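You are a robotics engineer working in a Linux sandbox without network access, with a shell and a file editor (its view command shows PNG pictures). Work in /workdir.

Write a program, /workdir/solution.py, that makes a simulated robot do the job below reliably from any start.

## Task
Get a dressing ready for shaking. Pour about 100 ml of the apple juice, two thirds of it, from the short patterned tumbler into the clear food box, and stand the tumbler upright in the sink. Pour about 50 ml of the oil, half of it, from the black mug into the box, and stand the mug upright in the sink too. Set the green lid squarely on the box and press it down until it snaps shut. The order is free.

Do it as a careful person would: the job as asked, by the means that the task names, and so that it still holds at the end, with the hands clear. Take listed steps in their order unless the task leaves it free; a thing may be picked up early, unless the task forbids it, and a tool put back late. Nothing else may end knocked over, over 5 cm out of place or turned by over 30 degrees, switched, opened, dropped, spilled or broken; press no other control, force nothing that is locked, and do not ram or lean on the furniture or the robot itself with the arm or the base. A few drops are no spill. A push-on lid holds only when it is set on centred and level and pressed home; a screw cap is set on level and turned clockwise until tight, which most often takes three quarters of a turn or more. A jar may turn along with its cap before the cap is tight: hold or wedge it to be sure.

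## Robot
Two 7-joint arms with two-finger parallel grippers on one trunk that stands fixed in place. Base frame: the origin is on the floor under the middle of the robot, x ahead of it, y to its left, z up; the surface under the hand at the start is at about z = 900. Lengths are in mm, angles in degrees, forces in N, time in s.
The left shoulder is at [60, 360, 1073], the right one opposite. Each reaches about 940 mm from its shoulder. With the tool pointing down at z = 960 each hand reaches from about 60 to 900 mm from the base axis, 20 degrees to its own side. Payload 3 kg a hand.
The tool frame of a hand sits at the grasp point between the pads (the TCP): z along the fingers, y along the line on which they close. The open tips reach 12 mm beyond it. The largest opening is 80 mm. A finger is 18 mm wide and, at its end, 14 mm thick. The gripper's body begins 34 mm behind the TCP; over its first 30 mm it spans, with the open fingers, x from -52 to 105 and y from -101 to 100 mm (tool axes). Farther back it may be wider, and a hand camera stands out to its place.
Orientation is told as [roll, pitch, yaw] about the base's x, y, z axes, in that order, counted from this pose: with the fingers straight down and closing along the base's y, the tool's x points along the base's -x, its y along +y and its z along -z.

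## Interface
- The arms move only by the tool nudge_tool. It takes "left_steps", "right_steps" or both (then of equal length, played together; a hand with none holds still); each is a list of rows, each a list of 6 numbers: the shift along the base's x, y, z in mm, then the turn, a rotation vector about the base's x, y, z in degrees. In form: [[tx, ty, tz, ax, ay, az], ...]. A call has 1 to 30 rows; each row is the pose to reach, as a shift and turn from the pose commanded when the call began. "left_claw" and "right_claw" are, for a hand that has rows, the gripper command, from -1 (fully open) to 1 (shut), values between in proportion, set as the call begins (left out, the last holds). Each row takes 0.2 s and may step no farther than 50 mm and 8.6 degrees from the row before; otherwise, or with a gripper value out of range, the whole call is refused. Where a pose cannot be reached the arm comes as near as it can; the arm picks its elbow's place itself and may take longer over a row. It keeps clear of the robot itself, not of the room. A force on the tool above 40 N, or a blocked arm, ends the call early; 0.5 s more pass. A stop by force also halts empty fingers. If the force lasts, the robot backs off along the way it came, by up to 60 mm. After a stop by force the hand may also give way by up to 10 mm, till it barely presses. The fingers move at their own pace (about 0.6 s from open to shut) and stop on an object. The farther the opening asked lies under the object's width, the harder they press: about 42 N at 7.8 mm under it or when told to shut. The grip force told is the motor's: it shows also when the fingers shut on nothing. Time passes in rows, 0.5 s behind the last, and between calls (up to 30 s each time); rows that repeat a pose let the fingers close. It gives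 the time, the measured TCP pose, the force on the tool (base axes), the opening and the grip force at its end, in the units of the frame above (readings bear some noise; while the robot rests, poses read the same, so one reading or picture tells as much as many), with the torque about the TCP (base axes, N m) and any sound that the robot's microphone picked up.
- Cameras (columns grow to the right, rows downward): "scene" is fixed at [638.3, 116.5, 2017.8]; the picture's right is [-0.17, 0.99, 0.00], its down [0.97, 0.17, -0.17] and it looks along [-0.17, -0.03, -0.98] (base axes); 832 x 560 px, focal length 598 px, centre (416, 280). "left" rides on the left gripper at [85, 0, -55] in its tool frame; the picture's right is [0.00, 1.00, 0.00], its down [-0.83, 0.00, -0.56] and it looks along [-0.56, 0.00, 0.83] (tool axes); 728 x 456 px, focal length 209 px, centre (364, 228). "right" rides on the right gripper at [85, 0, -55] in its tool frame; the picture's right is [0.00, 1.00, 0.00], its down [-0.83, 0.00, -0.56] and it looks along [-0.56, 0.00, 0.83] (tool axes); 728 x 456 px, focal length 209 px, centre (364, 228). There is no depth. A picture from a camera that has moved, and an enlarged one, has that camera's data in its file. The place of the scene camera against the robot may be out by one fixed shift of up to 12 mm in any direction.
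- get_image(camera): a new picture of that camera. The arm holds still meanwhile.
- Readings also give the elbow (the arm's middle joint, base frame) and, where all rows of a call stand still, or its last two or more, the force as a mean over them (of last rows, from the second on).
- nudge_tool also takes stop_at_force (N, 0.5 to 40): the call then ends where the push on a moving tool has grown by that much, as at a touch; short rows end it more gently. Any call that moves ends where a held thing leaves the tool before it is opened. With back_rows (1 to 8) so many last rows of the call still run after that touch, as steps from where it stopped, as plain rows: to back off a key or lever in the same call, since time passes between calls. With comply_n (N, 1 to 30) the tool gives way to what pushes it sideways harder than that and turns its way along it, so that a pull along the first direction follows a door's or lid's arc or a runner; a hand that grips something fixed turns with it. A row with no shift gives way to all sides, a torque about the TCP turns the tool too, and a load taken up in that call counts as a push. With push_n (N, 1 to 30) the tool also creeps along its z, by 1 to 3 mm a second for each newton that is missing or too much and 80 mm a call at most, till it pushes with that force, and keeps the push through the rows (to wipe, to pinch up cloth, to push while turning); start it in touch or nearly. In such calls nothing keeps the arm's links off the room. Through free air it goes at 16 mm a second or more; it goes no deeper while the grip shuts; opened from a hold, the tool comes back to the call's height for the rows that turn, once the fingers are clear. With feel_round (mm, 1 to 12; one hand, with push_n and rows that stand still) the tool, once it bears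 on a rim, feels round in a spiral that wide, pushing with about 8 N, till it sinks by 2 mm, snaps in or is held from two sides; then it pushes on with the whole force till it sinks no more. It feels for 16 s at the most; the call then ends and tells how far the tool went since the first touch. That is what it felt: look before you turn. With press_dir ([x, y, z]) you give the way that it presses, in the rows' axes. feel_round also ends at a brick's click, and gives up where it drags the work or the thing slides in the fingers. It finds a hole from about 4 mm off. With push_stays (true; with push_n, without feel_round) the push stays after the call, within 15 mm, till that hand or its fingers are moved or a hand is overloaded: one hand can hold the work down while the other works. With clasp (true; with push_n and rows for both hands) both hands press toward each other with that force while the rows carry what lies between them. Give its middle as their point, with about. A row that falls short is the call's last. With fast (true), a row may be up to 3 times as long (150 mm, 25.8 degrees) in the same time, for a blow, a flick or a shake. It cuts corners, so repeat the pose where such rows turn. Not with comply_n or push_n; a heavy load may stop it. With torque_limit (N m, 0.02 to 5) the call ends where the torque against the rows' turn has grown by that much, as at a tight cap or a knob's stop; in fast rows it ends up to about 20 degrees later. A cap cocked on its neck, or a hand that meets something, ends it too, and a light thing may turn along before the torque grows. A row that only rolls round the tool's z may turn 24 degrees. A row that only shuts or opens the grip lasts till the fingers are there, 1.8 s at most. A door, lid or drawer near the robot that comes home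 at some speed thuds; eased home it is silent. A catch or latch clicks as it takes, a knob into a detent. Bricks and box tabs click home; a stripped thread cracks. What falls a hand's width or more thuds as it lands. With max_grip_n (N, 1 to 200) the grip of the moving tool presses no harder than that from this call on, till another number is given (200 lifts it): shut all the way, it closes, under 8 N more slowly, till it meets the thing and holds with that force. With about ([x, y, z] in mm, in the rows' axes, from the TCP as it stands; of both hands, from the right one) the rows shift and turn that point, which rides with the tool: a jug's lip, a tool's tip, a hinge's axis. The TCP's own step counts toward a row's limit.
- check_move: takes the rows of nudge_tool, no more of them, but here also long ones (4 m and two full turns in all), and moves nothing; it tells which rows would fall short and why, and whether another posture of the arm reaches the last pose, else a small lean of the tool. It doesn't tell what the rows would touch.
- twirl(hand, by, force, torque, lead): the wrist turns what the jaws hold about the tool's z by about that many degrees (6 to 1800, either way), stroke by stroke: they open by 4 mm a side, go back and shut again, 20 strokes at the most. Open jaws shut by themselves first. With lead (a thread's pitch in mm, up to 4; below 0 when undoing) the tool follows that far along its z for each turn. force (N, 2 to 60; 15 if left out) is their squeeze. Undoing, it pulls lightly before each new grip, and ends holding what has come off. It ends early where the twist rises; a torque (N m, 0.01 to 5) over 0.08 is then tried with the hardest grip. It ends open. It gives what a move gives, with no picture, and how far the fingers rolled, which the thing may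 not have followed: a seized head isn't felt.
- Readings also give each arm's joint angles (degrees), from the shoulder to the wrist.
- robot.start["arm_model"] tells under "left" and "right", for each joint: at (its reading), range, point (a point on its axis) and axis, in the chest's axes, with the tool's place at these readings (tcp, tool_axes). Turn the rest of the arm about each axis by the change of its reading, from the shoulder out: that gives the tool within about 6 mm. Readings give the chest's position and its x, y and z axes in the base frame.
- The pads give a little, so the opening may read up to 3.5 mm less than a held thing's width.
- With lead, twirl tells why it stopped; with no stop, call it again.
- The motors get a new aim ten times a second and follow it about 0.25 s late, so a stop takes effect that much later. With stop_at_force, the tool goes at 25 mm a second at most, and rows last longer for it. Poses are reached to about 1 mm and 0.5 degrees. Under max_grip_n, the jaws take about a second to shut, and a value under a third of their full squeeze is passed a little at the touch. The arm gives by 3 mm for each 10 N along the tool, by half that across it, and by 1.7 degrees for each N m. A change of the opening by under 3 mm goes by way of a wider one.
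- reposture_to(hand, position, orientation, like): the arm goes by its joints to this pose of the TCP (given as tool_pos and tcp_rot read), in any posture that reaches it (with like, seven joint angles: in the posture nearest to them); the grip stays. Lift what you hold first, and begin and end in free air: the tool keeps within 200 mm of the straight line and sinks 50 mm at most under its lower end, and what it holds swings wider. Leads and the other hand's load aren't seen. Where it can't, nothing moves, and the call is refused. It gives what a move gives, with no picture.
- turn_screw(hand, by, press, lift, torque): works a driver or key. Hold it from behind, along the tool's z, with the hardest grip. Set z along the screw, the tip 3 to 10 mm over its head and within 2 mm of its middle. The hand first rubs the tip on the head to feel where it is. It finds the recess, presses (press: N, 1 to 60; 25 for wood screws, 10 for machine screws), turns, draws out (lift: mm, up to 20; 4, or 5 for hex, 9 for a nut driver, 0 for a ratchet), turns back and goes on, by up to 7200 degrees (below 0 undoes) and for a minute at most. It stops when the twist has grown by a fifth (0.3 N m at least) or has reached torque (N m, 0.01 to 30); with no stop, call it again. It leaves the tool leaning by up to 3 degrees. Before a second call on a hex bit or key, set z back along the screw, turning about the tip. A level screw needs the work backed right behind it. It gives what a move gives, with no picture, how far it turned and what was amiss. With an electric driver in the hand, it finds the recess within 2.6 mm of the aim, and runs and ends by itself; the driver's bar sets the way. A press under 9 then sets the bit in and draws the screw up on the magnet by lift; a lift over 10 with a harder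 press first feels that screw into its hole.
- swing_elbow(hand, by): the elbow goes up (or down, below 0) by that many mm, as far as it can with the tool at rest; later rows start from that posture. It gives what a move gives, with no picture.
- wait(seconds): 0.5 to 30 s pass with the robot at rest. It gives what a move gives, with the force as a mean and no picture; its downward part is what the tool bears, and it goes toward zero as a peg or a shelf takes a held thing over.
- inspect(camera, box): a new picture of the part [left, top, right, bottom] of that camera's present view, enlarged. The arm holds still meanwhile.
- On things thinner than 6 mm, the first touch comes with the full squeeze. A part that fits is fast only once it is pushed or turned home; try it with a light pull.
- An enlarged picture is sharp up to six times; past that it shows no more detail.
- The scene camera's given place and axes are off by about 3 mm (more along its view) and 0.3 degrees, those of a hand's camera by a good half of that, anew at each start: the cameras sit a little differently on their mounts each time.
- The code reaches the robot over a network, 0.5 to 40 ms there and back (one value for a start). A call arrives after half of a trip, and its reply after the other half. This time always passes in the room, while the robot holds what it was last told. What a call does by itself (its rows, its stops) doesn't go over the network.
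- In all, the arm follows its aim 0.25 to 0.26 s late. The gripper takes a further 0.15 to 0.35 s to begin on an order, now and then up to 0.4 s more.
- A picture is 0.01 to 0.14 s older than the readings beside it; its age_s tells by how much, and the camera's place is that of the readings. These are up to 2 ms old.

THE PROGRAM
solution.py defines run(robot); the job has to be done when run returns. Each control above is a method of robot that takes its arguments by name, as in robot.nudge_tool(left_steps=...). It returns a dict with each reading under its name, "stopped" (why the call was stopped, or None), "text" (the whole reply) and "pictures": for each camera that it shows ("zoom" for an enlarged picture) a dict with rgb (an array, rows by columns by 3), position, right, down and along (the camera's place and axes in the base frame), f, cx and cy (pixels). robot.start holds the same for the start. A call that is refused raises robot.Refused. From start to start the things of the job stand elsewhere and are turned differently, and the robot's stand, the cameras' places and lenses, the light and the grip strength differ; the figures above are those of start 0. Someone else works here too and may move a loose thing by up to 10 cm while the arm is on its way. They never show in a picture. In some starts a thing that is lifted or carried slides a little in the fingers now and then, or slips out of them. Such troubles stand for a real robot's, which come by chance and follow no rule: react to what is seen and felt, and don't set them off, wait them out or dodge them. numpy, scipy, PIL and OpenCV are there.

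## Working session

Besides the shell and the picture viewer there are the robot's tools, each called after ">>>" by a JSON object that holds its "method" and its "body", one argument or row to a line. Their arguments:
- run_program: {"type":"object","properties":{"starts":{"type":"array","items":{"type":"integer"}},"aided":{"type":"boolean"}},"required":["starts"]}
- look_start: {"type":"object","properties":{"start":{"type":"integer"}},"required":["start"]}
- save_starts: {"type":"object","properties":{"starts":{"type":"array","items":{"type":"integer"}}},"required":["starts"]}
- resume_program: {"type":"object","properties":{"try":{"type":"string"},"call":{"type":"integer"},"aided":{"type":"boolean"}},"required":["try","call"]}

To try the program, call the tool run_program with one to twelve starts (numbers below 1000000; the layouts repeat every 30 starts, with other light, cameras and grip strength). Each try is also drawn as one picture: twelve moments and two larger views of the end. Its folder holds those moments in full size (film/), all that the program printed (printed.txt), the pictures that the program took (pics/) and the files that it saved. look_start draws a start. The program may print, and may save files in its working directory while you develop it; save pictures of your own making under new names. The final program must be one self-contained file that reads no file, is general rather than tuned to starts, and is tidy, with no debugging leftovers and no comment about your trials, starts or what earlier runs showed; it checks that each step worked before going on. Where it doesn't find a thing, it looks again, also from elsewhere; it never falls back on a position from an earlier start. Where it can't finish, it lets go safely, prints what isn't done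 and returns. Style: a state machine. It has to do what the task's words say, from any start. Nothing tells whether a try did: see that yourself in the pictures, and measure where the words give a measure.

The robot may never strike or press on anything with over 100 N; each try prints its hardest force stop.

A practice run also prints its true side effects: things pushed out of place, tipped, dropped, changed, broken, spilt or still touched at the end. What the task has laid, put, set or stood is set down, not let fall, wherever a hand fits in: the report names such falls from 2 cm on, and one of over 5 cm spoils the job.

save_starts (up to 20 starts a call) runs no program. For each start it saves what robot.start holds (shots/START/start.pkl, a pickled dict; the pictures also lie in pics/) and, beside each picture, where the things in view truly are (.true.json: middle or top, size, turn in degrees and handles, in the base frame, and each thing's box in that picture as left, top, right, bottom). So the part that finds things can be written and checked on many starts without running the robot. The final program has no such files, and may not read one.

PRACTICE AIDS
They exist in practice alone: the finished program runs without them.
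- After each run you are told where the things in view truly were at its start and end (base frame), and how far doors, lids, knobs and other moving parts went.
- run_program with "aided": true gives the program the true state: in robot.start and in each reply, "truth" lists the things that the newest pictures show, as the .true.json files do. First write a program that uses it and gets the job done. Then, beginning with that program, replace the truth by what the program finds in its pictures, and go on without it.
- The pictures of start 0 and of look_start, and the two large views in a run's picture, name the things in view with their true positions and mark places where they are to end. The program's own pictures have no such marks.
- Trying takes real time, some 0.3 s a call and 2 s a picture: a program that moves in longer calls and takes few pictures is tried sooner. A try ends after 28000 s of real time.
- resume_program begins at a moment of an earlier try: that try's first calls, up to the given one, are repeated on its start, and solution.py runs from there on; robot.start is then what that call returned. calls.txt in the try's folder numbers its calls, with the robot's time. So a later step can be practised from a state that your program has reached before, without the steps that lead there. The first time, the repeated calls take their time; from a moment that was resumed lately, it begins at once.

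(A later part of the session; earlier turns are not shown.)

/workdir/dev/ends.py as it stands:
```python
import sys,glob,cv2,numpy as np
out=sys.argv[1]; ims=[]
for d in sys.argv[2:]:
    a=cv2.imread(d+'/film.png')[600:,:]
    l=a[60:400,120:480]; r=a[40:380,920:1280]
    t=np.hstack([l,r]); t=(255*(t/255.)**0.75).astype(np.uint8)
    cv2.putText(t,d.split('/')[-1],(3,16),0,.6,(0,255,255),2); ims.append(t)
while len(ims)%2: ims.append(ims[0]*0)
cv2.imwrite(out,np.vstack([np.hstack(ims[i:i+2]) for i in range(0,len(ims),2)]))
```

View /tmp/e1.png

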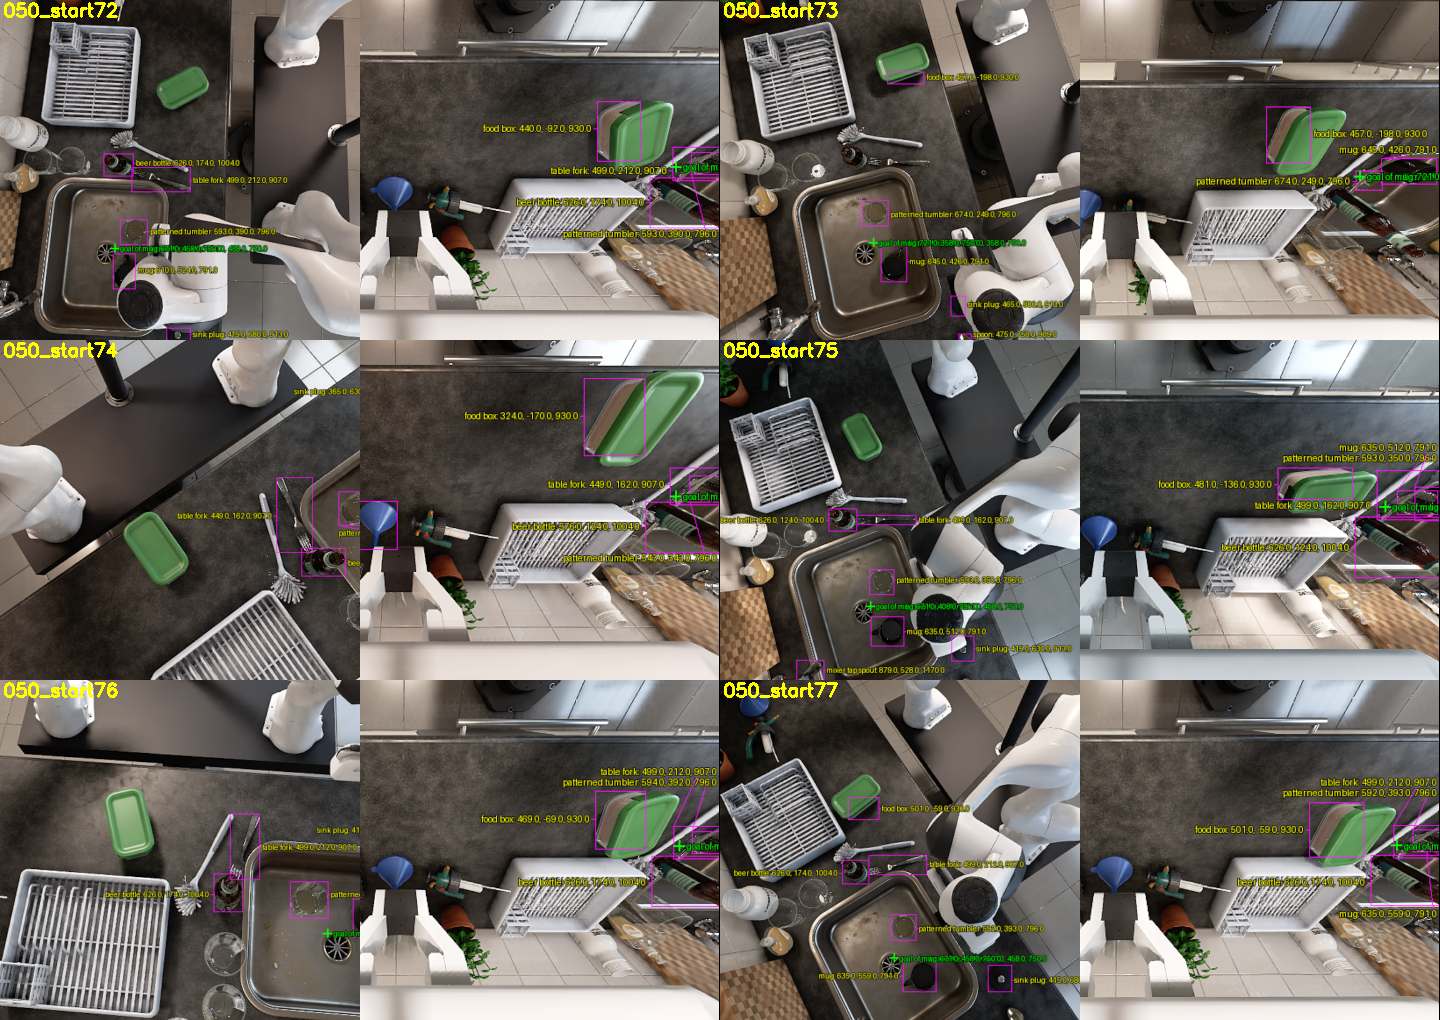

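View /tmp/e2.png

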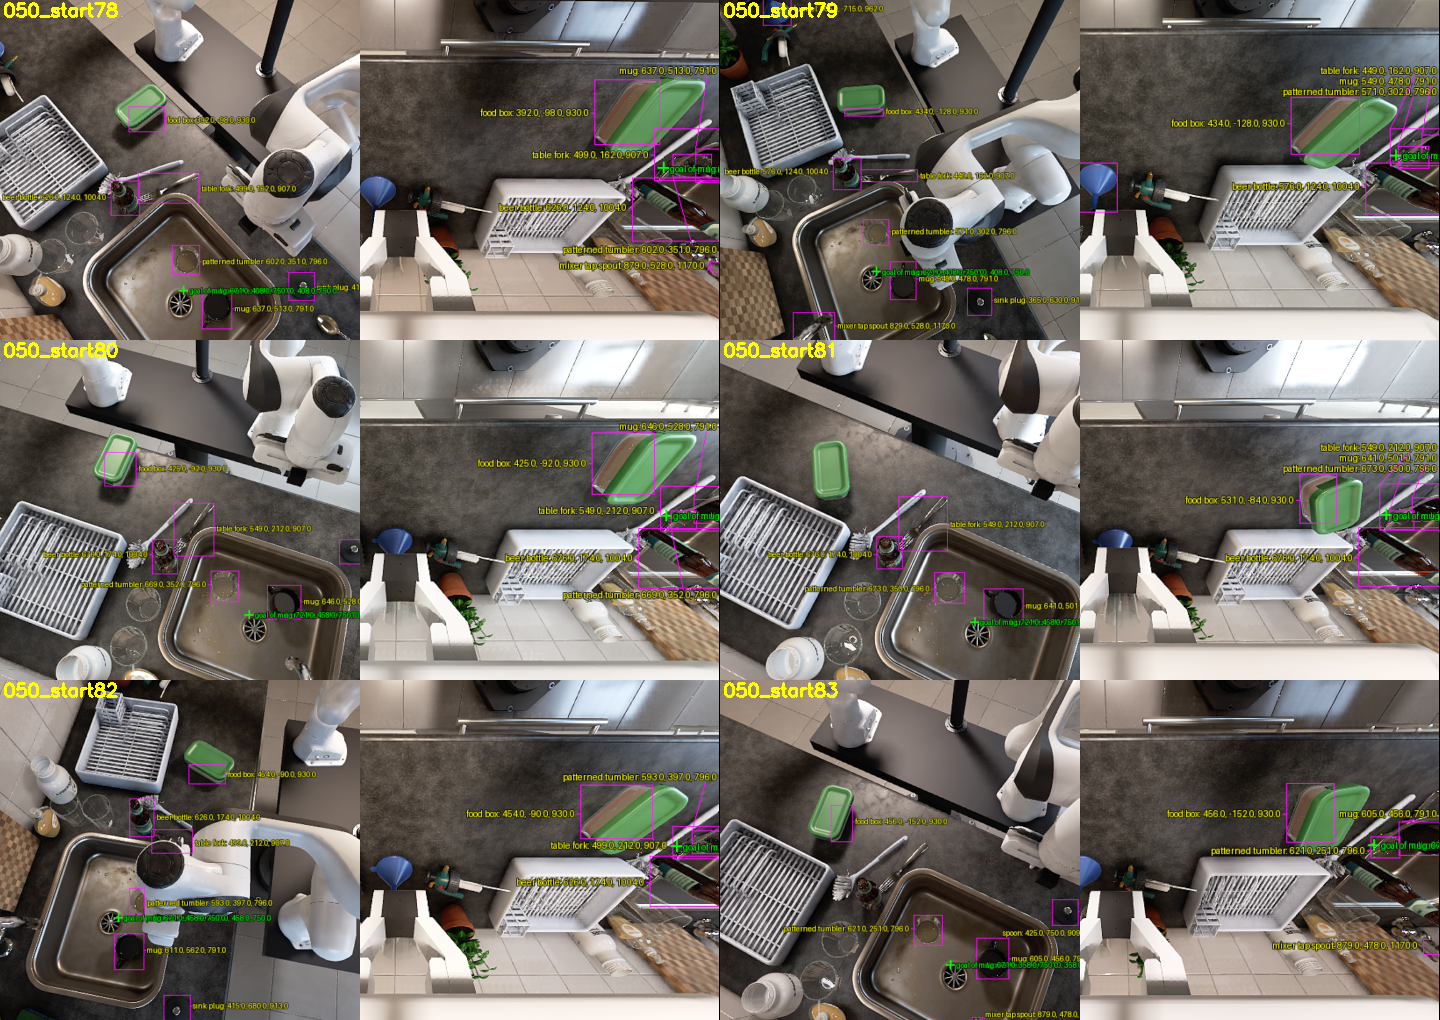

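>>> {"method": "run_program", "body": {
  "starts": [84,85,86,87,88,89,1002,2015,30476,51239,777001,912345]
}}

```text
start 84: the program ran to its end; ended at 506 s after 117 calls; force stops 0; side effects: none; picture: runs/051_start84/film.png
truly, at the start (base frame, mm): patterned tumbler middle [702.0, 59.0, 946.0], turned -78.0 degrees; food box middle [438.0, -133.0, 930.0], turned 94.0 degrees; sink bowl top [671.0, 408.0, 750.0], turned -90.0 degrees; mug middle [372.0, 424.0, 941.0], turned 99.0 degrees; beer bottle middle [626.0, 124.0, 1004.0], turned -90.0 degrees; dish brush middle [539.0, 75.0, 922.0], turned -24.0 degrees; lid middle [440.0, -321.0, 913.0], turned -90.0 degrees; table fork middle [499.0, 162.0, 907.0], turned -17.0 degrees; dish drainer middle [748.0, -177.0, 950.0], turned -90.0 degrees; tall glass middle [760.0, 125.0, 964.0], turned -82.0 degrees
truly, at the end (base frame, mm): patterned tumbler middle [595.0, 345.0, 796.0], turned -59.0 degrees; food box middle [441.0, -127.0, 930.0], turned 91.0 degrees; sink bowl top [671.0, 408.0, 750.0], turned -90.0 degrees; mug middle [638.0, 511.0, 791.0], turned 0.0 degrees; sink plug middle [415.0, 630.0, 913.0], turned -90.0 degrees; table fork middle [499.0, 162.0, 907.0], turned -17.0 degrees; beer bottle middle [626.0, 124.0, 1004.0], turned -90.0 degrees; mixer tap spout middle [879.0, 528.0, 1170.0], turned to 24.0 degrees (shut 0.0, open 60.0)
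truly, parts that move: soap pump slides from 0 (shut) to 11 (open) mm: -0 at the start, -0 to -0 on the way, -0 at the end; tap lever turns from 0 (shut) to 40 (open) degrees: 0 at the start, 0 to 0 on the way, 0 at the end; mixer tap spout turns from 0 (shut) to 60 (open) degrees: 24 at the start, 24 to 24 on the way, 24 at the end; relief valve slides from 0 (shut) to 8 (open) mm: -0 at the start, -0 to -0 on the way, -0 at the end; sprayer plunger slides from 0 (shut) to 85 (open) mm: 0 at the start, 0 to 0 on the way, 0 at the end; thumb lever turns from 0 (shut) to 14 (open) degrees: -0 at the start, -0 to -0 on the way, -0 at the end
Poured 97 ml of juice.
Poured 48 ml of oil.
press_lid: the lid still rides on the rim
press_lid: the lid still rides on the rim
press_lid: the lid still rides on the rim
All done.

start 85: the program ran to its end; ended at 434 s after 94 calls; force stops 0; side effects: none; picture: runs/051_start85/film.png
truly, at the start (base frame, mm): patterned tumbler middle [752.0, 9.0, 946.0], turned -78.0 degrees; food box middle [449.0, -187.0, 930.0], turned -171.0 degrees; sink bowl top [721.0, 358.0, 750.0], turned -90.0 degrees; mug middle [384.0, 385.0, 941.0], turned -105.0 degrees; beer bottle middle [676.0, 74.0, 1004.0], turned -90.0 degrees; mixer tap spout middle [929.0, 478.0, 1170.0], turned to 24.0 degrees (shut 0.0, open 60.0); table fork middle [549.0, 112.0, 907.0], turned -17.0 degrees; lid middle [490.0, -371.0, 913.0], turned -90.0 degrees; tall glass middle [810.0, 75.0, 964.0], turned -82.0 degrees; soap pump middle [968.0, 127.0, 1056.0], slid to -0.0 (shut 0.0, open 11.0); dish brush middle [589.0, 25.0, 922.0], turned -24.0 degrees; chequered chopping board middle [1027.0, 291.0, 1072.0], turned -90.0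 degrees; dish drainer middle [798.0, -227.0, 950.0], turned -90.0 degrees; pump collar middle [972.0, 130.0, 973.0], turned -86.0 degrees
truly, at the end (base frame, mm): patterned tumbler middle [668.0, 250.0, 796.0], turned -154.0 degrees; food box middle [447.0, -189.0, 930.0], turned -172.0 degrees; sink bowl top [721.0, 358.0, 750.0], turned -90.0 degrees; mug middle [652.0, 458.0, 791.0], turned -163.0 degrees; sink plug middle [465.0, 580.0, 913.0], turned -90.0 degrees
truly, parts that move: mixer tap spout turns from 0 (shut) to 60 (open) degrees: 24 at the start, 24 to 24 on the way, 24 at the end; soap pump slides from 0 (shut) to 11 (open) mm: -0 at the start, -0 to -0 on the way, -0 at the end; dishwasher program dial turns from 0 (shut) to 240 (open) degrees: 0 at the start, 0 to 0 on the way, 0 at the end; tap lever turns from 0 (shut) to 40 (open) degrees: 0 at the start, 0 to 0 on the way, 0 at the end; sprayer plunger slides from 0 (shut) to 85 (open) mm: 0 at the start, 0 to 0 on the way, 0 at the end; relief valve slides from 0 (shut) to 8 (open) mm: -0 at the start, -0 to -0 on the way, -0 at the end
Poured 106 ml of juice.
Poured 51 ml of oil.
All done.

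start 86: the program ran to its end; ended at 414 s after 93 calls; force stops 0; side effects: none; picture: runs/051_start86/film.png
truly, at the start (base frame, mm): patterned tumbler middle [652.0, 9.0, 946.0], turned -78.0 degrees; food box middle [359.0, -182.0, 930.0], turned -174.0 degrees; sink bowl top [621.0, 358.0, 750.0], turned -90.0 degrees; mug middle [307.0, 391.0, 941.0], turned -73.0 degrees; dish drainer middle [698.0, -227.0, 950.0], turned -90.0 degrees; beer bottle middle [576.0, 74.0, 1004.0], turned -90.0 degrees; dish brush middle [489.0, 25.0, 922.0], turned -24.0 degrees; tall glass middle [710.0, 75.0, 964.0], turned -82.0 degrees; mixer tap spout middle [829.0, 478.0, 1170.0], turned to 24.0 degrees (shut 0.0, open 60.0); soap pump middle [868.0, 127.0, 1056.0], slid to -0.0 (shut 0.0, open 11.0); lid middle [390.0, -371.0, 913.0], turned -90.0 degrees; table fork middle [449.0, 112.0, 907.0], turned -17.0 degrees; pressure sprayer bottle middle [891.0, -11.0, 993.0], turned -90.0 degrees; pump collar middle [872.0, 130.0, 973.0], turned -86.0 degrees; tall glass middle [810.0, 78.0, 964.0], turned -65.0 degrees; chequered chopping board middle [927.0, 291.0, 1072.0], turned -90.0 degrees
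truly, at the end (base frame, mm): patterned tumbler middle [543.0, 296.0, 796.0], turned -63.0 degrees; food box middle [356.0, -179.0, 930.0], turned -172.0 degrees; sink bowl top [621.0, 358.0, 750.0], turned -90.0 degrees; mug middle [553.0, 427.0, 791.0], turned -94.0 degrees; sink plug middle [365.0, 580.0, 913.0], turned -90.0 degrees; mixer tap spout middle [829.0, 478.0, 1170.0], turned to 24.0 degrees (shut 0.0, open 60.0); spoon middle [375.0, 750.0, 909.0], turned -78.0 degrees; beer bottle middle [576.0, 74.0, 1004.0], turned -90.0 degrees; table fork middle [449.0, 112.0, 907.0], turned -17.0 degrees
truly, parts that move: mixer tap spout turns from 0 (shut) to 60 (open) degrees: 24 at the start, 24 to 24 on the way, 24 at the end; soap pump slides from 0 (shut) to 11 (open) mm: -0 at the start, -0 to -0 on the way, -0 at the end; relief valve slides from 0 (shut) to 8 (open) mm: -0 at the start, -0 to -0 on the way, -0 at the end; tap lever turns from 0 (shut) to 40 (open) degrees: 0 at the start, 0 to 0 on the way, 0 at the end; sprayer plunger slides from 0 (shut) to 85 (open) mm: 0 at the start, 0 to 0 on the way, 0 at the end
Poured 109 ml of juice.
Poured 47 ml of oil.
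All done.

start 87: the program ran to its end; ended at 458 s after 122 calls; force stops 0; side effects: none; picture: runs/051_start87/film.png
truly, at the start (base frame, mm): patterned tumbler middle [752.0, 9.0, 946.0], turned -78.0 degrees; food box middle [426.0, -175.0, 930.0], turned 141.0 degrees; sink bowl top [721.0, 358.0, 750.0], turned -90.0 degrees; mug middle [451.0, 285.0, 941.0], turned 180.0 degrees; lid middle [490.0, -371.0, 913.0], turned -90.0 degrees; dish drainer middle [798.0, -227.0, 950.0], turned -90.0 degrees; dish brush middle [589.0, 25.0, 922.0], turned -24.0 degrees; beer bottle middle [676.0, 74.0, 1004.0], turned -90.0 degrees; table fork middle [549.0, 112.0, 907.0], turned -17.0 degrees
truly, at the end (base frame, mm): patterned tumbler middle [647.0, 296.0, 796.0], turned 55.0 degrees; food box middle [428.0, -176.0, 930.0], turned 139.0 degrees; sink bowl top [721.0, 358.0, 750.0], turned -90.0 degrees; mug middle [667.0, 459.0, 791.0], turned 57.0 degrees; sink plug middle [465.0, 580.0, 913.0], turned -90.0 degrees
truly, parts that move: soap pump slides from 0 (shut) to 11 (open) mm: -0 at the start, -0 to -0 on the way, -0 at the end; tap lever turns from 0 (shut) to 40 (open) degrees: 0 at the start, 0 to 0 on the way, 0 at the end; mixer tap spout turns from 0 (shut) to 60 (open) degrees: 24 at the start, 24 to 24 on the way, 24 at the end; sprayer plunger slides from 0 (shut) to 85 (open) mm: 0 at the start, 0 to 0 on the way, 0 at the end
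Poured 102 ml of juice.
Poured 48 ml of oil.
lay_lid: the right hand stopped on its way: stopped in row 1 (right hand): the held thing left the tool; the commanded pose is now the measured one
lay_lid: the right hand stopped on its way: stopped in row 12 (right hand): the held thing left the tool; the commanded pose is now the measured one
All done.

start 88: the program ran to its end; ended at 422 s after 91 calls; force stops 0; side effects: none; picture: runs/051_start88/film.png
truly, at the start (base frame, mm): patterned tumbler middle [802.0, 59.0, 946.0], turned -78.0 degrees; food box middle [572.0, -141.0, 930.0], turned 11.0 degrees; sink bowl top [771.0, 408.0, 750.0], turned -90.0 degrees; mug middle [468.0, 360.0, 941.0], turned 127.0 degrees; lid middle [540.0, -321.0, 913.0], turned -90.0 degrees; table fork middle [599.0, 162.0, 907.0], turned -17.0 degrees; beer bottle middle [726.0, 124.0, 1004.0], turned -90.0 degrees; dish brush middle [639.0, 75.0, 922.0], turned -24.0 degrees; sink plug middle [515.0, 630.0, 913.0], turned -90.0 degrees; tall glass middle [860.0, 125.0, 964.0], turned -82.0 degrees
truly, at the end (base frame, mm): patterned tumbler middle [715.0, 299.0, 796.0], turned -158.0 degrees; food box middle [573.0, -139.0, 930.0], turned 9.0 degrees; sink bowl top [771.0, 408.0, 750.0], turned -90.0 degrees; mug middle [702.0, 486.0, 791.0], turned 61.0 degrees; sink plug middle [515.0, 630.0, 913.0], turned -90.0 degrees; table fork middle [599.0, 162.0, 907.0], turned -17.0 degrees
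truly, parts that move: soap pump slides from 0 (shut) to 11 (open) mm: -0 at the start, -0 to -0 on the way, -0 at the end; tap lever turns from 0 (shut) to 40 (open) degrees: 0 at the start, 0 to 0 on the way, 0 at the end; mixer tap spout turns from 0 (shut) to 60 (open) degrees: 24 at the start, 24 to 24 on the way, 24 at the end; sprayer plunger slides from 0 (shut) to 85 (open) mm: 0 at the start, 0 to 0 on the way, 0 at the end
Poured 95 ml of juice.
Poured 56 ml of oil.
All done.

start 89: the program ran to its end; ended at 393 s after 90 calls; force stops 0; side effects: none; picture: runs/051_start89/film.png
truly, at the start (base frame, mm): patterned tumbler middle [652.0, 9.0, 946.0], turned -78.0 degrees; food box middle [433.0, -162.0, 930.0], turned 10.0 degrees; sink bowl top [621.0, 358.0, 750.0], turned -90.0 degrees; mug middle [333.0, 281.0, 941.0], turned -135.0 degrees; beer bottle middle [576.0, 74.0, 1004.0], turned -90.0 degrees; dish drainer middle [698.0, -227.0, 950.0], turned -90.0 degrees; table fork middle [449.0, 112.0, 907.0], turned -17.0 degrees; tall glass middle [710.0, 75.0, 964.0], turned -82.0 degrees; dish brush middle [489.0, 25.0, 922.0], turned -24.0 degrees; lid middle [390.0, -371.0, 913.0], turned -90.0 degrees; mixer tap spout middle [829.0, 478.0, 1170.0], turned to 24.0 degrees (shut 0.0, open 60.0); soap pump middle [868.0, 127.0, 1056.0], slid to -0.0 (shut 0.0, open 11.0); sprayer pump head middle [639.0, -522.0, 945.0], turned -5.0 degrees; tall glass middle [810.0, 78.0, 964.0], turned -65.0 degrees; pump collar middle [872.0, 130.0, 973.0], turned -86.0 degrees; pressure sprayer bottle middle [891.0, -11.0, 993.0], turned -90.0 degrees
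truly, at the end (base frame, mm): patterned tumbler middle [542.0, 298.0, 796.0], turned -59.0 degrees; food box middle [439.0, -166.0, 930.0], turned 11.0 degrees; sink bowl top [621.0, 358.0, 750.0], turned -90.0 degrees; mug middle [555.0, 464.0, 791.0], turned -169.0 degrees; sink plug middle [365.0, 580.0, 913.0], turned -90.0 degrees; mixer tap spout middle [829.0, 478.0, 1170.0], turned to 24.0 degrees (shut 0.0, open 60.0); beer bottle middle [576.0, 74.0, 1004.0], turned -90.0 degrees; table fork middle [449.0, 112.0, 907.0], turned -17.0 degrees
truly, parts that move: mixer tap spout turns from 0 (shut) to 60 (open) degrees: 24 at the start, 24 to 24 on the way, 24 at the end; soap pump slides from 0 (shut) to 11 (open) mm: -0 at the start, -0 to -0 on the way, -0 at the end; relief valve slides from 0 (shut) to 8 (open) mm: -0 at the start, -0 to -0 on the way, -0 at the end; tap lever turns from 0 (shut) to 40 (open) degrees: 0 at the start, 0 to 0 on the way, 0 at the end; sprayer plunger slides from 0 (shut) to 85 (open) mm: 0 at the start, 0 to 0 on the way, 0 at the end
Poured 101 ml of juice.
Poured 50 ml of oil.
All done.

start 1002: the program ran to its end; ended at 521 s after 162 calls; force stops 1, the hardest at 40 N; side effects: none; picture: runs/051_start1002/film.png
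truly, at the start (base frame, mm): patterned tumbler middle [702.0, 109.0, 946.0], turned -78.0 degrees; food box middle [441.0, -91.0, 930.0], turned -148.0 degrees; sink bowl top [671.0, 458.0, 750.0], turned -90.0 degrees; mug middle [411.0, 399.0, 941.0], turned -14.0 degrees; beer bottle middle [626.0, 174.0, 1004.0], turned -90.0 degrees; dish drainer middle [748.0, -127.0, 950.0], turned -90.0 degrees; dish brush middle [539.0, 125.0, 922.0], turned -24.0 degrees; table fork middle [499.0, 212.0, 907.0], turned -17.0 degrees; lid middle [440.0, -271.0, 913.0], turned -90.0 degrees; mixer tap spout middle [879.0, 578.0, 1170.0], turned to 24.0 degrees (shut 0.0, open 60.0); tall glass middle [760.0, 175.0, 964.0], turned -82.0 degrees
truly, at the end (base frame, mm): patterned tumbler middle [591.0, 393.0, 796.0], turned -52.0 degrees; food box middle [446.0, -88.0, 930.0], turned -147.0 degrees; sink bowl top [671.0, 458.0, 750.0], turned -90.0 degrees; mug middle [609.0, 547.0, 791.0], turned -133.0 degrees; table fork middle [499.0, 212.0, 907.0], turned -17.0 degrees; beer bottle middle [626.0, 174.0, 1004.0], turned -90.0 degrees; sink plug middle [415.0, 680.0, 913.0], turned -90.0 degrees
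truly, parts that move: mixer tap spout turns from 0 (shut) to 60 (open) degrees: 24 at the start, 24 to 24 on the way, 24 at the end; relief valve slides from 0 (shut) to 8 (open) mm: -0 at the start, -0 to -0 on the way, -0 at the end; soap pump slides from 0 (shut) to 11 (open) mm: -0 at the start, -0 to -0 on the way, -0 at the end; tap lever turns from 0 (shut) to 40 (open) degrees: 0 at the start, 0 to 0 on the way, 0 at the end; sprayer plunger slides from 0 (shut) to 85 (open) mm: 0 at the start, 0 to 0 on the way, 0 at the end; thumb lever turns from 0 (shut) to 14 (open) degrees: -0 at the start, -0 to -0 on the way, -0 at the end
Poured 107 ml of juice.
Poured 47 ml of oil.
lay_lid: the right hand stopped on its way: stopped in row 11 (right hand): the held thing left the tool; the commanded pose is now the measured one
lay_lid: the right hand stopped on its way: stopped in row 10 (right hand): the held thing left the tool; the commanded pose is now the measured one
take_lid: the fingers did not meet the lid where they should
take_lid: the fingers did not meet the lid where they should
take_lid: the fingers did not meet the lid where they should
take_lid: the right hand stopped on its way: stopped in row 5 (right hand): the force on the tool passed its limit at 40 N (the readings are from after the stop); the commanded pose is now the measured one
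All done.

start 2015: the program ran to its end; ended at 426 s after 110 calls; force stops 0; side effects: none; picture: runs/051_start2015/film.png
truly, at the start (base frame, mm): patterned tumbler middle [752.0, 109.0, 946.0], turned -78.0 degrees; food box middle [505.0, -72.0, 930.0], turned -150.0 degrees; sink bowl top [721.0, 458.0, 750.0], turned -90.0 degrees; mug middle [464.0, 457.0, 941.0], turned -150.0 degrees; beer bottle middle [676.0, 174.0, 1004.0], turned -90.0 degrees; table fork middle [549.0, 212.0, 907.0], turned -17.0 degrees; lid middle [490.0, -271.0, 913.0], turned -90.0 degrees; dish drainer middle [798.0, -127.0, 950.0], turned -90.0 degrees; tall glass middle [810.0, 175.0, 964.0], turned -82.0 degrees; dish brush middle [589.0, 125.0, 922.0], turned -24.0 degrees; mixer tap spout middle [929.0, 578.0, 1170.0], turned to 24.0 degrees (shut 0.0, open 60.0); soap pump middle [968.0, 227.0, 1056.0], slid to -0.0 (shut 0.0, open 11.0); sprayer pump head middle [739.0, -422.0, 945.0], turned -5.0 degrees; relief valve middle [728.0, -513.0, 960.0], slid to -0.0 (shut 0.0, open 8.0); tall glass middle [910.0, 178.0, 964.0], turned -65.0 degrees; pump collar middle [972.0, 230.0, 973.0], turned -86.0 degrees
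truly, at the end (base frame, mm): patterned tumbler middle [645.0, 390.0, 796.0], turned 65.0 degrees; food box middle [501.0, -69.0, 930.0], turned -147.0 degrees; sink bowl top [721.0, 458.0, 750.0], turned -90.0 degrees; mug middle [662.0, 552.0, 791.0], turned 66.0 degrees; table fork middle [549.0, 212.0, 907.0], turned -17.0 degrees; sink plug middle [465.0, 680.0, 913.0], turned -90.0 degrees; beer bottle middle [676.0, 174.0, 1004.0], turned -90.0 degrees
truly, parts that move: mixer tap spout turns from 0 (shut) to 60 (open) degrees: 24 at the start, 24 to 24 on the way, 24 at the end; soap pump slides from 0 (shut) to 11 (open) mm: -0 at the start, -0 to -0 on the way, -0 at the end; relief valve slides from 0 (shut) to 8 (open) mm: -0 at the start, -0 to -0 on the way, -0 at the end; sprayer plunger slides from 0 (shut) to 85 (open) mm: 0 at the start, 0 to 0 on the way, 0 at the end; thumb lever turns from 0 (shut) to 14 (open) degrees: -0 at the start, -0 to -0 on the way, -0 at the end
Poured 104 ml of juice.
Poured 49 ml of oil.
lay_lid: the right hand stopped on its way: stopped in row 7 (right hand): the held thing left the tool; the commanded pose is now the measured one
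press_lid: the lid does not snap
All done.

start 30476: the program ran to its end; ended at 445 s after 109 calls; force stops 0; side effects: none; picture: runs/051_start30476/film.png
truly, at the start (base frame, mm): patterned tumbler middle [652.0, 9.0, 946.0], turned -78.0 degrees; food box middle [359.0, -182.0, 930.0], turned -174.0 degrees; sink bowl top [621.0, 358.0, 750.0], turned -90.0 degrees; mug middle [307.0, 391.0, 941.0], turned -73.0 degrees; mixer tap spout middle [829.0, 478.0, 1170.0], turned to 24.0 degrees (shut 0.0, open 60.0); dish drainer middle [698.0, -227.0, 950.0], turned -90.0 degrees; beer bottle middle [576.0, 74.0, 1004.0], turned -90.0 degrees; dish brush middle [489.0, 25.0, 922.0], turned -24.0 degrees; lid middle [390.0, -371.0, 913.0], turned -90.0 degrees; chequered chopping board middle [927.0, 291.0, 1072.0], turned -90.0 degrees; soap pump middle [868.0, 127.0, 1056.0], slid to -0.0 (shut 0.0, open 11.0); tall glass middle [710.0, 75.0, 964.0], turned -82.0 degrees; pump collar middle [872.0, 130.0, 973.0], turned -86.0 degrees
truly, at the end (base frame, mm): patterned tumbler middle [540.0, 294.0, 796.0], turned -67.0 degrees; food box middle [356.0, -179.0, 930.0], turned -172.0 degrees; sink bowl top [621.0, 358.0, 750.0], turned -90.0 degrees; mug middle [547.0, 442.0, 791.0], turned -156.0 degrees; sink plug middle [365.0, 580.0, 913.0], turned -90.0 degrees; mixer tap spout middle [829.0, 478.0, 1170.0], turned to 24.0 degrees (shut 0.0, open 60.0); beer bottle middle [576.0, 74.0, 1004.0], turned -90.0 degrees; table fork middle [449.0, 112.0, 907.0], turned -17.0 degrees
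truly, parts that move: mixer tap spout turns from 0 (shut) to 60 (open) degrees: 24 at the start, 24 to 24 on the way, 24 at the end; soap pump slides from 0 (shut) to 11 (open) mm: -0 at the start, -0 to -0 on the way, -0 at the end; relief valve slides from 0 (shut) to 8 (open) mm: -0 at the start, -0 to -0 on the way, -0 at the end; tap lever turns from 0 (shut) to 40 (open) degrees: 0 at the start, 0 to 0 on the way, 0 at the end; sprayer plunger slides from 0 (shut) to 85 (open) mm: 0 at the start, 0 to 0 on the way, 0 at the end
Poured 96 ml of juice.
Poured 55 ml of oil.
lay_lid: the right hand stopped on its way: stopped in row 1 (right hand): the held thing left the tool; the commanded pose is now the measured one
All done.

start 51239: the program ran to its end; ended at 483 s after 112 calls; force stops 0; side effects: none; picture: runs/051_start51239/film.png
truly, at the start (base frame, mm): patterned tumbler middle [652.0, 9.0, 946.0], turned -78.0 degrees; food box middle [433.0, -162.0, 930.0], turned 10.0 degrees; sink bowl top [621.0, 358.0, 750.0], turned -90.0 degrees; mug middle [333.0, 281.0, 941.0], turned -135.0 degrees; beer bottle middle [576.0, 74.0, 1004.0], turned -90.0 degrees; dish drainer middle [698.0, -227.0, 950.0], turned -90.0 degrees; mixer tap spout middle [829.0, 478.0, 1170.0], turned to 24.0 degrees (shut 0.0, open 60.0); soap pump middle [868.0, 127.0, 1056.0], slid to -0.0 (shut 0.0, open 11.0); tall glass middle [710.0, 75.0, 964.0], turned -82.0 degrees; lid middle [390.0, -371.0, 913.0], turned -90.0 degrees; chequered chopping board middle [927.0, 291.0, 1072.0], turned -90.0 degrees; pump collar middle [872.0, 131.0, 973.0], turned -86.0 degrees; tall glass middle [810.0, 78.0, 964.0], turned -65.0 degrees; sprayer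 pump head middle [639.0, -522.0, 945.0], turned -5.0 degrees; relief valve middle [628.0, -613.0, 960.0], slid to -0.0 (shut 0.0, open 8.0); soap dispenser middle [872.0, 131.0, 965.0], turned -86.0 degrees
truly, at the end (base frame, mm): patterned tumbler middle [547.0, 297.0, 796.0], turned -66.0 degrees; food box middle [436.0, -163.0, 930.0], turned 11.0 degrees; sink bowl top [621.0, 358.0, 750.0], turned -90.0 degrees; mug middle [557.0, 457.0, 791.0], turned -167.0 degrees; sink plug middle [365.0, 580.0, 913.0], turned -90.0 degrees; mixer tap spout middle [829.0, 478.0, 1170.0], turned to 24.0 degrees (shut 0.0, open 60.0); beer bottle middle [576.0, 74.0, 1004.0], turned -90.0 degrees; table fork middle [449.0, 112.0, 907.0], turned -17.0 degrees
truly, parts that move: mixer tap spout turns from 0 (shut) to 60 (open) degrees: 24 at the start, 24 to 24 on the way, 24 at the end; soap pump slides from 0 (shut) to 11 (open) mm: -0 at the start, -0 to -0 on the way, -0 at the end; relief valve slides from 0 (shut) to 8 (open) mm: -0 at the start, -0 to -0 on the way, -0 at the end; tap lever turns from 0 (shut) to 40 (open) degrees: 0 at the start, 0 to 0 on the way, 0 at the end; sprayer plunger slides from 0 (shut) to 85 (open) mm: 0 at the start, 0 to 0 on the way, 0 at the end
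Poured 105 ml of juice.
Poured 51 ml of oil.
lay_lid: the right hand stopped on its way: stopped in row 9 (right hand): the held thing left the tool; the commanded pose is now the measured one
All done.

start 777001: the program ran to its end; ended at 453 s after 96 calls; force stops 0; side effects: none; picture: runs/051_start777001/film.png
truly, at the start (base frame, mm): patterned tumbler middle [652.0, 59.0, 946.0], turned -78.0 degrees; food box middle [434.0, -132.0, 930.0], turned -91.0 degrees; sink bowl top [621.0, 408.0, 750.0], turned -90.0 degrees; mug middle [318.0, 503.0, 941.0], turned 179.0 degrees; beer bottle middle [576.0, 124.0, 1004.0], turned -90.0 degrees; dish drainer middle [698.0, -177.0, 950.0], turned -90.0 degrees; table fork middle [449.0, 162.0, 907.0], turned -17.0 degrees; lid middle [390.0, -321.0, 913.0], turned -90.0 degrees; tall glass middle [710.0, 125.0, 964.0], turned -82.0 degrees; dish brush middle [489.0, 75.0, 922.0], turned -24.0 degrees; mixer tap spout middle [829.0, 528.0, 1170.0], turned to 24.0 degrees (shut 0.0, open 60.0); soap pump middle [868.0, 177.0, 1056.0], slid to -0.0 (shut 0.0, open 11.0); tall glass middle [810.0, 128.0, 964.0], turned -65.0 degrees; pump collar middle [872.0, 180.0, 973.0], turned -86.0 degrees
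truly, at the end (base frame, mm): patterned tumbler middle [567.0, 294.0, 796.0], turned 88.0 degrees; food box middle [431.0, -135.0, 930.0], turned -90.0 degrees; sink bowl top [621.0, 408.0, 750.0], turned -90.0 degrees; mug middle [574.0, 503.0, 791.0], turned 25.0 degrees; sink plug middle [365.0, 630.0, 913.0], turned -90.0 degrees; beer bottle middle [576.0, 124.0, 1004.0], turned -90.0 degrees; table fork middle [449.0, 162.0, 907.0], turned -17.0 degrees; relief valve middle [628.0, -563.0, 960.0], slid to -0.0 (shut 0.0, open 8.0); funnel middle [605.0, -715.0, 962.0], turned -90.0 degrees
truly, parts that move: mixer tap spout turns from 0 (shut) to 60 (open) degrees: 24 at the start, 24 to 24 on the way, 24 at the end; soap pump slides from 0 (shut) to 11 (open) mm: -0 at the start, -0 to -0 on the way, -0 at the end; relief valve slides from 0 (shut) to 8 (open) mm: -0 at the start, -0 to -0 on the way, -0 at the end; tap lever turns from 0 (shut) to 40 (open) degrees: 0 at the start, 0 to 0 on the way, 0 at the end; sprayer plunger slides from 0 (shut) to 85 (open) mm: 0 at the start, 0 to 0 on the way, 0 at the end; thumb lever turns from 0 (shut) to 14 (open) degrees: -0 at the start, -0 to -0 on the way, -0 at the end
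Poured 98 ml of juice.
Poured 49 ml of oil.
All done.

start 912345: the program ran to its end; ended at 424 s after 92 calls; force stops 0; side effects: none; picture: runs/051_start912345/film.png
truly, at the start (base frame, mm): patterned tumbler middle [702.0, 59.0, 946.0], turned -78.0 degrees; food box middle [483.0, -134.0, 930.0], turned 96.0 degrees; sink bowl top [671.0, 408.0, 750.0], turned -90.0 degrees; mug middle [334.0, 407.0, 941.0], turned 76.0 degrees; beer bottle middle [626.0, 124.0, 1004.0], turned -90.0 degrees; lid middle [440.0, -321.0, 913.0], turned -90.0 degrees; soap pump middle [918.0, 177.0, 1056.0], slid to -0.0 (shut 0.0, open 11.0); tall glass middle [760.0, 125.0, 964.0], turned -82.0 degrees; mixer tap spout middle [879.0, 528.0, 1170.0], turned to 24.0 degrees (shut 0.0, open 60.0); pump collar middle [922.0, 180.0, 973.0], turned -86.0 degrees; chequered chopping board middle [977.0, 341.0, 1072.0], turned -90.0 degrees; table fork middle [499.0, 162.0, 907.0], turned -17.0 degrees; tall glass middle [860.0, 128.0, 964.0], turned -65.0 degrees; dish brush middle [539.0, 75.0, 922.0], turned -24.0 degrees; soap dispenser middle [922.0, 180.0, 965.0], turned -86.0 degrees; dish drainer middle [748.0, -177.0, 950.0], turned -90.0 degrees
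truly, at the end (base frame, mm): patterned tumbler middle [590.0, 347.0, 796.0], turned 63.0 degrees; food box middle [481.0, -138.0, 930.0], turned 97.0 degrees; sink bowl top [671.0, 408.0, 750.0], turned -90.0 degrees; mug middle [601.0, 484.0, 791.0], turned 54.0 degrees; sink plug middle [415.0, 630.0, 913.0], turned -90.0 degrees; table fork middle [499.0, 162.0, 907.0], turned -17.0 degrees; beer bottle middle [626.0, 124.0, 1004.0], turned -90.0 degrees; mixer tap spout middle [879.0, 528.0, 1170.0], turned to 24.0 degrees (shut 0.0, open 60.0)
truly, parts that move: soap pump slides from 0 (shut) to 11 (open) mm: -0 at the start, -0 to -0 on the way, -0 at the end; mixer tap spout turns from 0 (shut) to 60 (open) degrees: 24 at the start, 24 to 24 on the way, 24 at the end; relief valve slides from 0 (shut) to 8 (open) mm: -0 at the start, -0 to -0 on the way, -0 at the end; sprayer plunger slides from 0 (shut) to 85 (open) mm: 0 at the start, 0 to 0 on the way, 0 at the end; tap lever turns from 0 (shut) to 40 (open) degrees: 0 at the start, 0 to 0 on the way, 0 at the end; thumb lever turns from 0 (shut) to 14 (open) degrees: -0 at the start, -0 to -0 on the way, -0 at the end
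Poured 101 ml of juice.
Poured 49 ml of oil.
All done.
```

```bash
cd /workdir; cmp solution.py runs/051_start84/solution.py && echo same; python dev/ends.py /tmp/e1.png runs/051_start8{4,5,6,7,8,9}; python dev/ends.py /tmp/e2.png runs/051_start{1002,2015,30476,51239,777001,912345}; sed -n '66,170p' runs/051_start1002/calls.txt | awk '{printf "%s %s %s | ", $1,$2,$4}'; echo; ls runs/051_start1002/pics | grep png | tr '\n' ' '; echo; sed -n '70,170p' runs/051_start2015/calls.txt | awk '{printf "%s %s %s | ", $1,$2,$4}'; echo; ls runs/051_start2015/pics | grep png | tr '\n' ' '
```

```text
same
66 347.8 nudge_tool | 67 347.8 get_image | 68 350.2 nudge_tool | 69 353.3 nudge_tool | 70 353.3 inspect | 71 357.9 nudge_tool | 72 357.9 get_image | 73 359.7 nudge_tool | 74 362.6 nudge_tool | 75 363.7 nudge_tool | 76 365.6 nudge_tool | 77 367.1 nudge_tool | 78 369.9 nudge_tool | 79 371.8 nudge_tool | 80 373.3 nudge_tool | 81 374.4 nudge_tool | 82 376.1 nudge_tool | 83 376.1 inspect | 84 378.5 nudge_tool | 85 378.5 inspect | 86 380.8 nudge_tool | 87 380.8 inspect | 88 385.3 nudge_tool | 89 389.2 nudge_tool | 90 389.2 get_image | 91 391.3 nudge_tool | 92 394.0 nudge_tool | 93 395.2 nudge_tool | 94 397.5 nudge_tool | 95 399.2 nudge_tool | 96 403.2 nudge_tool | 97 405.6 nudge_tool | 98 407.5 nudge_tool | 99 409.1 nudge_tool | 100 410.2 nudge_tool | 101 411.9 nudge_tool | 102 411.9 inspect | 103 413.8 nudge_tool | 104 413.8 inspect | 105 417.8 nudge_tool | 106 417.8 get_image | 107 419.5 nudge_tool | 108 420.6 nudge_tool | 109 422.3 nudge_tool | 110 423.8 nudge_tool | 111 425.5 nudge_tool | 112 428.0 nudge_tool | 113 428.0 inspect | 114 431.2 nudge_tool | 115 431.2 get_image | 116 433.0 nudge_tool | 117 433.7 nudge_tool | 118 435.4 nudge_tool | 119 436.9 nudge_tool | 120 438.6 nudge_tool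 | 121 441.1 nudge_tool | 122 441.1 inspect | 123 444.3 nudge_tool | 124 444.3 get_image | 125 446.1 nudge_tool | 126 447.0 nudge_tool | 127 448.8 nudge_tool | 128 450.3 nudge_tool | 129 452.0 nudge_tool | 130 454.5 nudge_tool | 131 454.5 inspect | 132 457.6 nudge_tool | 133 457.6 get_image | 134 459.5 nudge_tool | 135 461.2 nudge_tool | 136 462.8 nudge_tool | 137 464.5 nudge_tool | 138 466.9 nudge_tool | 139 467.0 inspect | 140 470.1 nudge_tool | 141 470.1 get_image | 142 472.1 nudge_tool | 143 474.9 nudge_tool | 144 476.0 nudge_tool | 145 477.9 nudge_tool | 146 479.6 nudge_tool | 147 482.9 nudge_tool | 148 482.9 get_image | 149 486.0 nudge_tool | 150 488.4 nudge_tool | 151 490.3 nudge_tool | 152 491.8 nudge_tool | 153 494.1 nudge_tool | 154 497.1 nudge_tool | 155 500.8 nudge_tool | 156 502.7 nudge_tool | 157 505.0 nudge_tool | 158 509.2 nudge_tool | 159 512.0 nudge_tool | 160 515.3 nudge_tool | 161 516.9 nudge_tool | 162 520.6 nudge_tool | 
000_left.png 000_right.png 000_scene.png 002_right.png 006_left.png 008_left.png 011_zoom.png 012_left.png 014_left.png 017_left.png 024_left.png 030_left.png 054_left.png 056_zoom.png 058_left.png 061_left.png 067_left.png 073_left.png 089_left.png 092_zoom.png 094_right.png 106_zoom.png 108_zoom.png 110_zoom.png 114_right.png 127_zoom.png 129_zoom.png 131_right.png 139_zoom.png 141_right.png 148_zoom.png 150_right.png 158_zoom.png 160_right.png 166_zoom.png 168_right.png 176_right.png 
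70 335.6 nudge_tool | 71 338.4 nudge_tool | 72 339.5 nudge_tool | 73 341.4 nudge_tool | 74 342.9 nudge_tool | 75 344.9 nudge_tool | 76 346.9 nudge_tool | 77 348.4 nudge_tool | 78 349.7 nudge_tool | 79 351.8 nudge_tool | 80 351.9 inspect | 81 354.5 nudge_tool | 82 354.5 get_image | 83 356.3 nudge_tool | 84 359.0 nudge_tool | 85 360.1 nudge_tool | 86 362.0 nudge_tool | 87 363.6 nudge_tool | 88 368.2 nudge_tool | 89 368.3 get_image | 90 371.3 nudge_tool | 91 374.3 nudge_tool | 92 376.2 nudge_tool | 93 377.7 nudge_tool | 94 379.9 nudge_tool | 95 382.8 nudge_tool | 96 386.5 nudge_tool | 97 388.4 nudge_tool | 98 390.8 nudge_tool | 99 395.2 nudge_tool | 100 397.7 nudge_tool | 101 400.6 nudge_tool | 102 402.0 nudge_tool | 103 403.5 nudge_tool | 104 406.4 nudge_tool | 105 410.1 nudge_tool | 106 412.1 nudge_tool | 107 414.4 nudge_tool | 108 419.1 nudge_tool | 109 420.7 nudge_tool | 110 425.8 nudge_tool | 
000_left.png 000_right.png 000_scene.png 002_right.png 006_left.png 008_left.png 011_zoom.png 012_left.png 014_left.png 017_left.png 024_left.png 030_left.png 049_left.png 051_zoom.png 053_left.png 055_left.png 062_left.png 068_left.png 084_left.png 087_zoom.png 089_right.png 101_zoom.png 103_right.png 111_right.png 
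```

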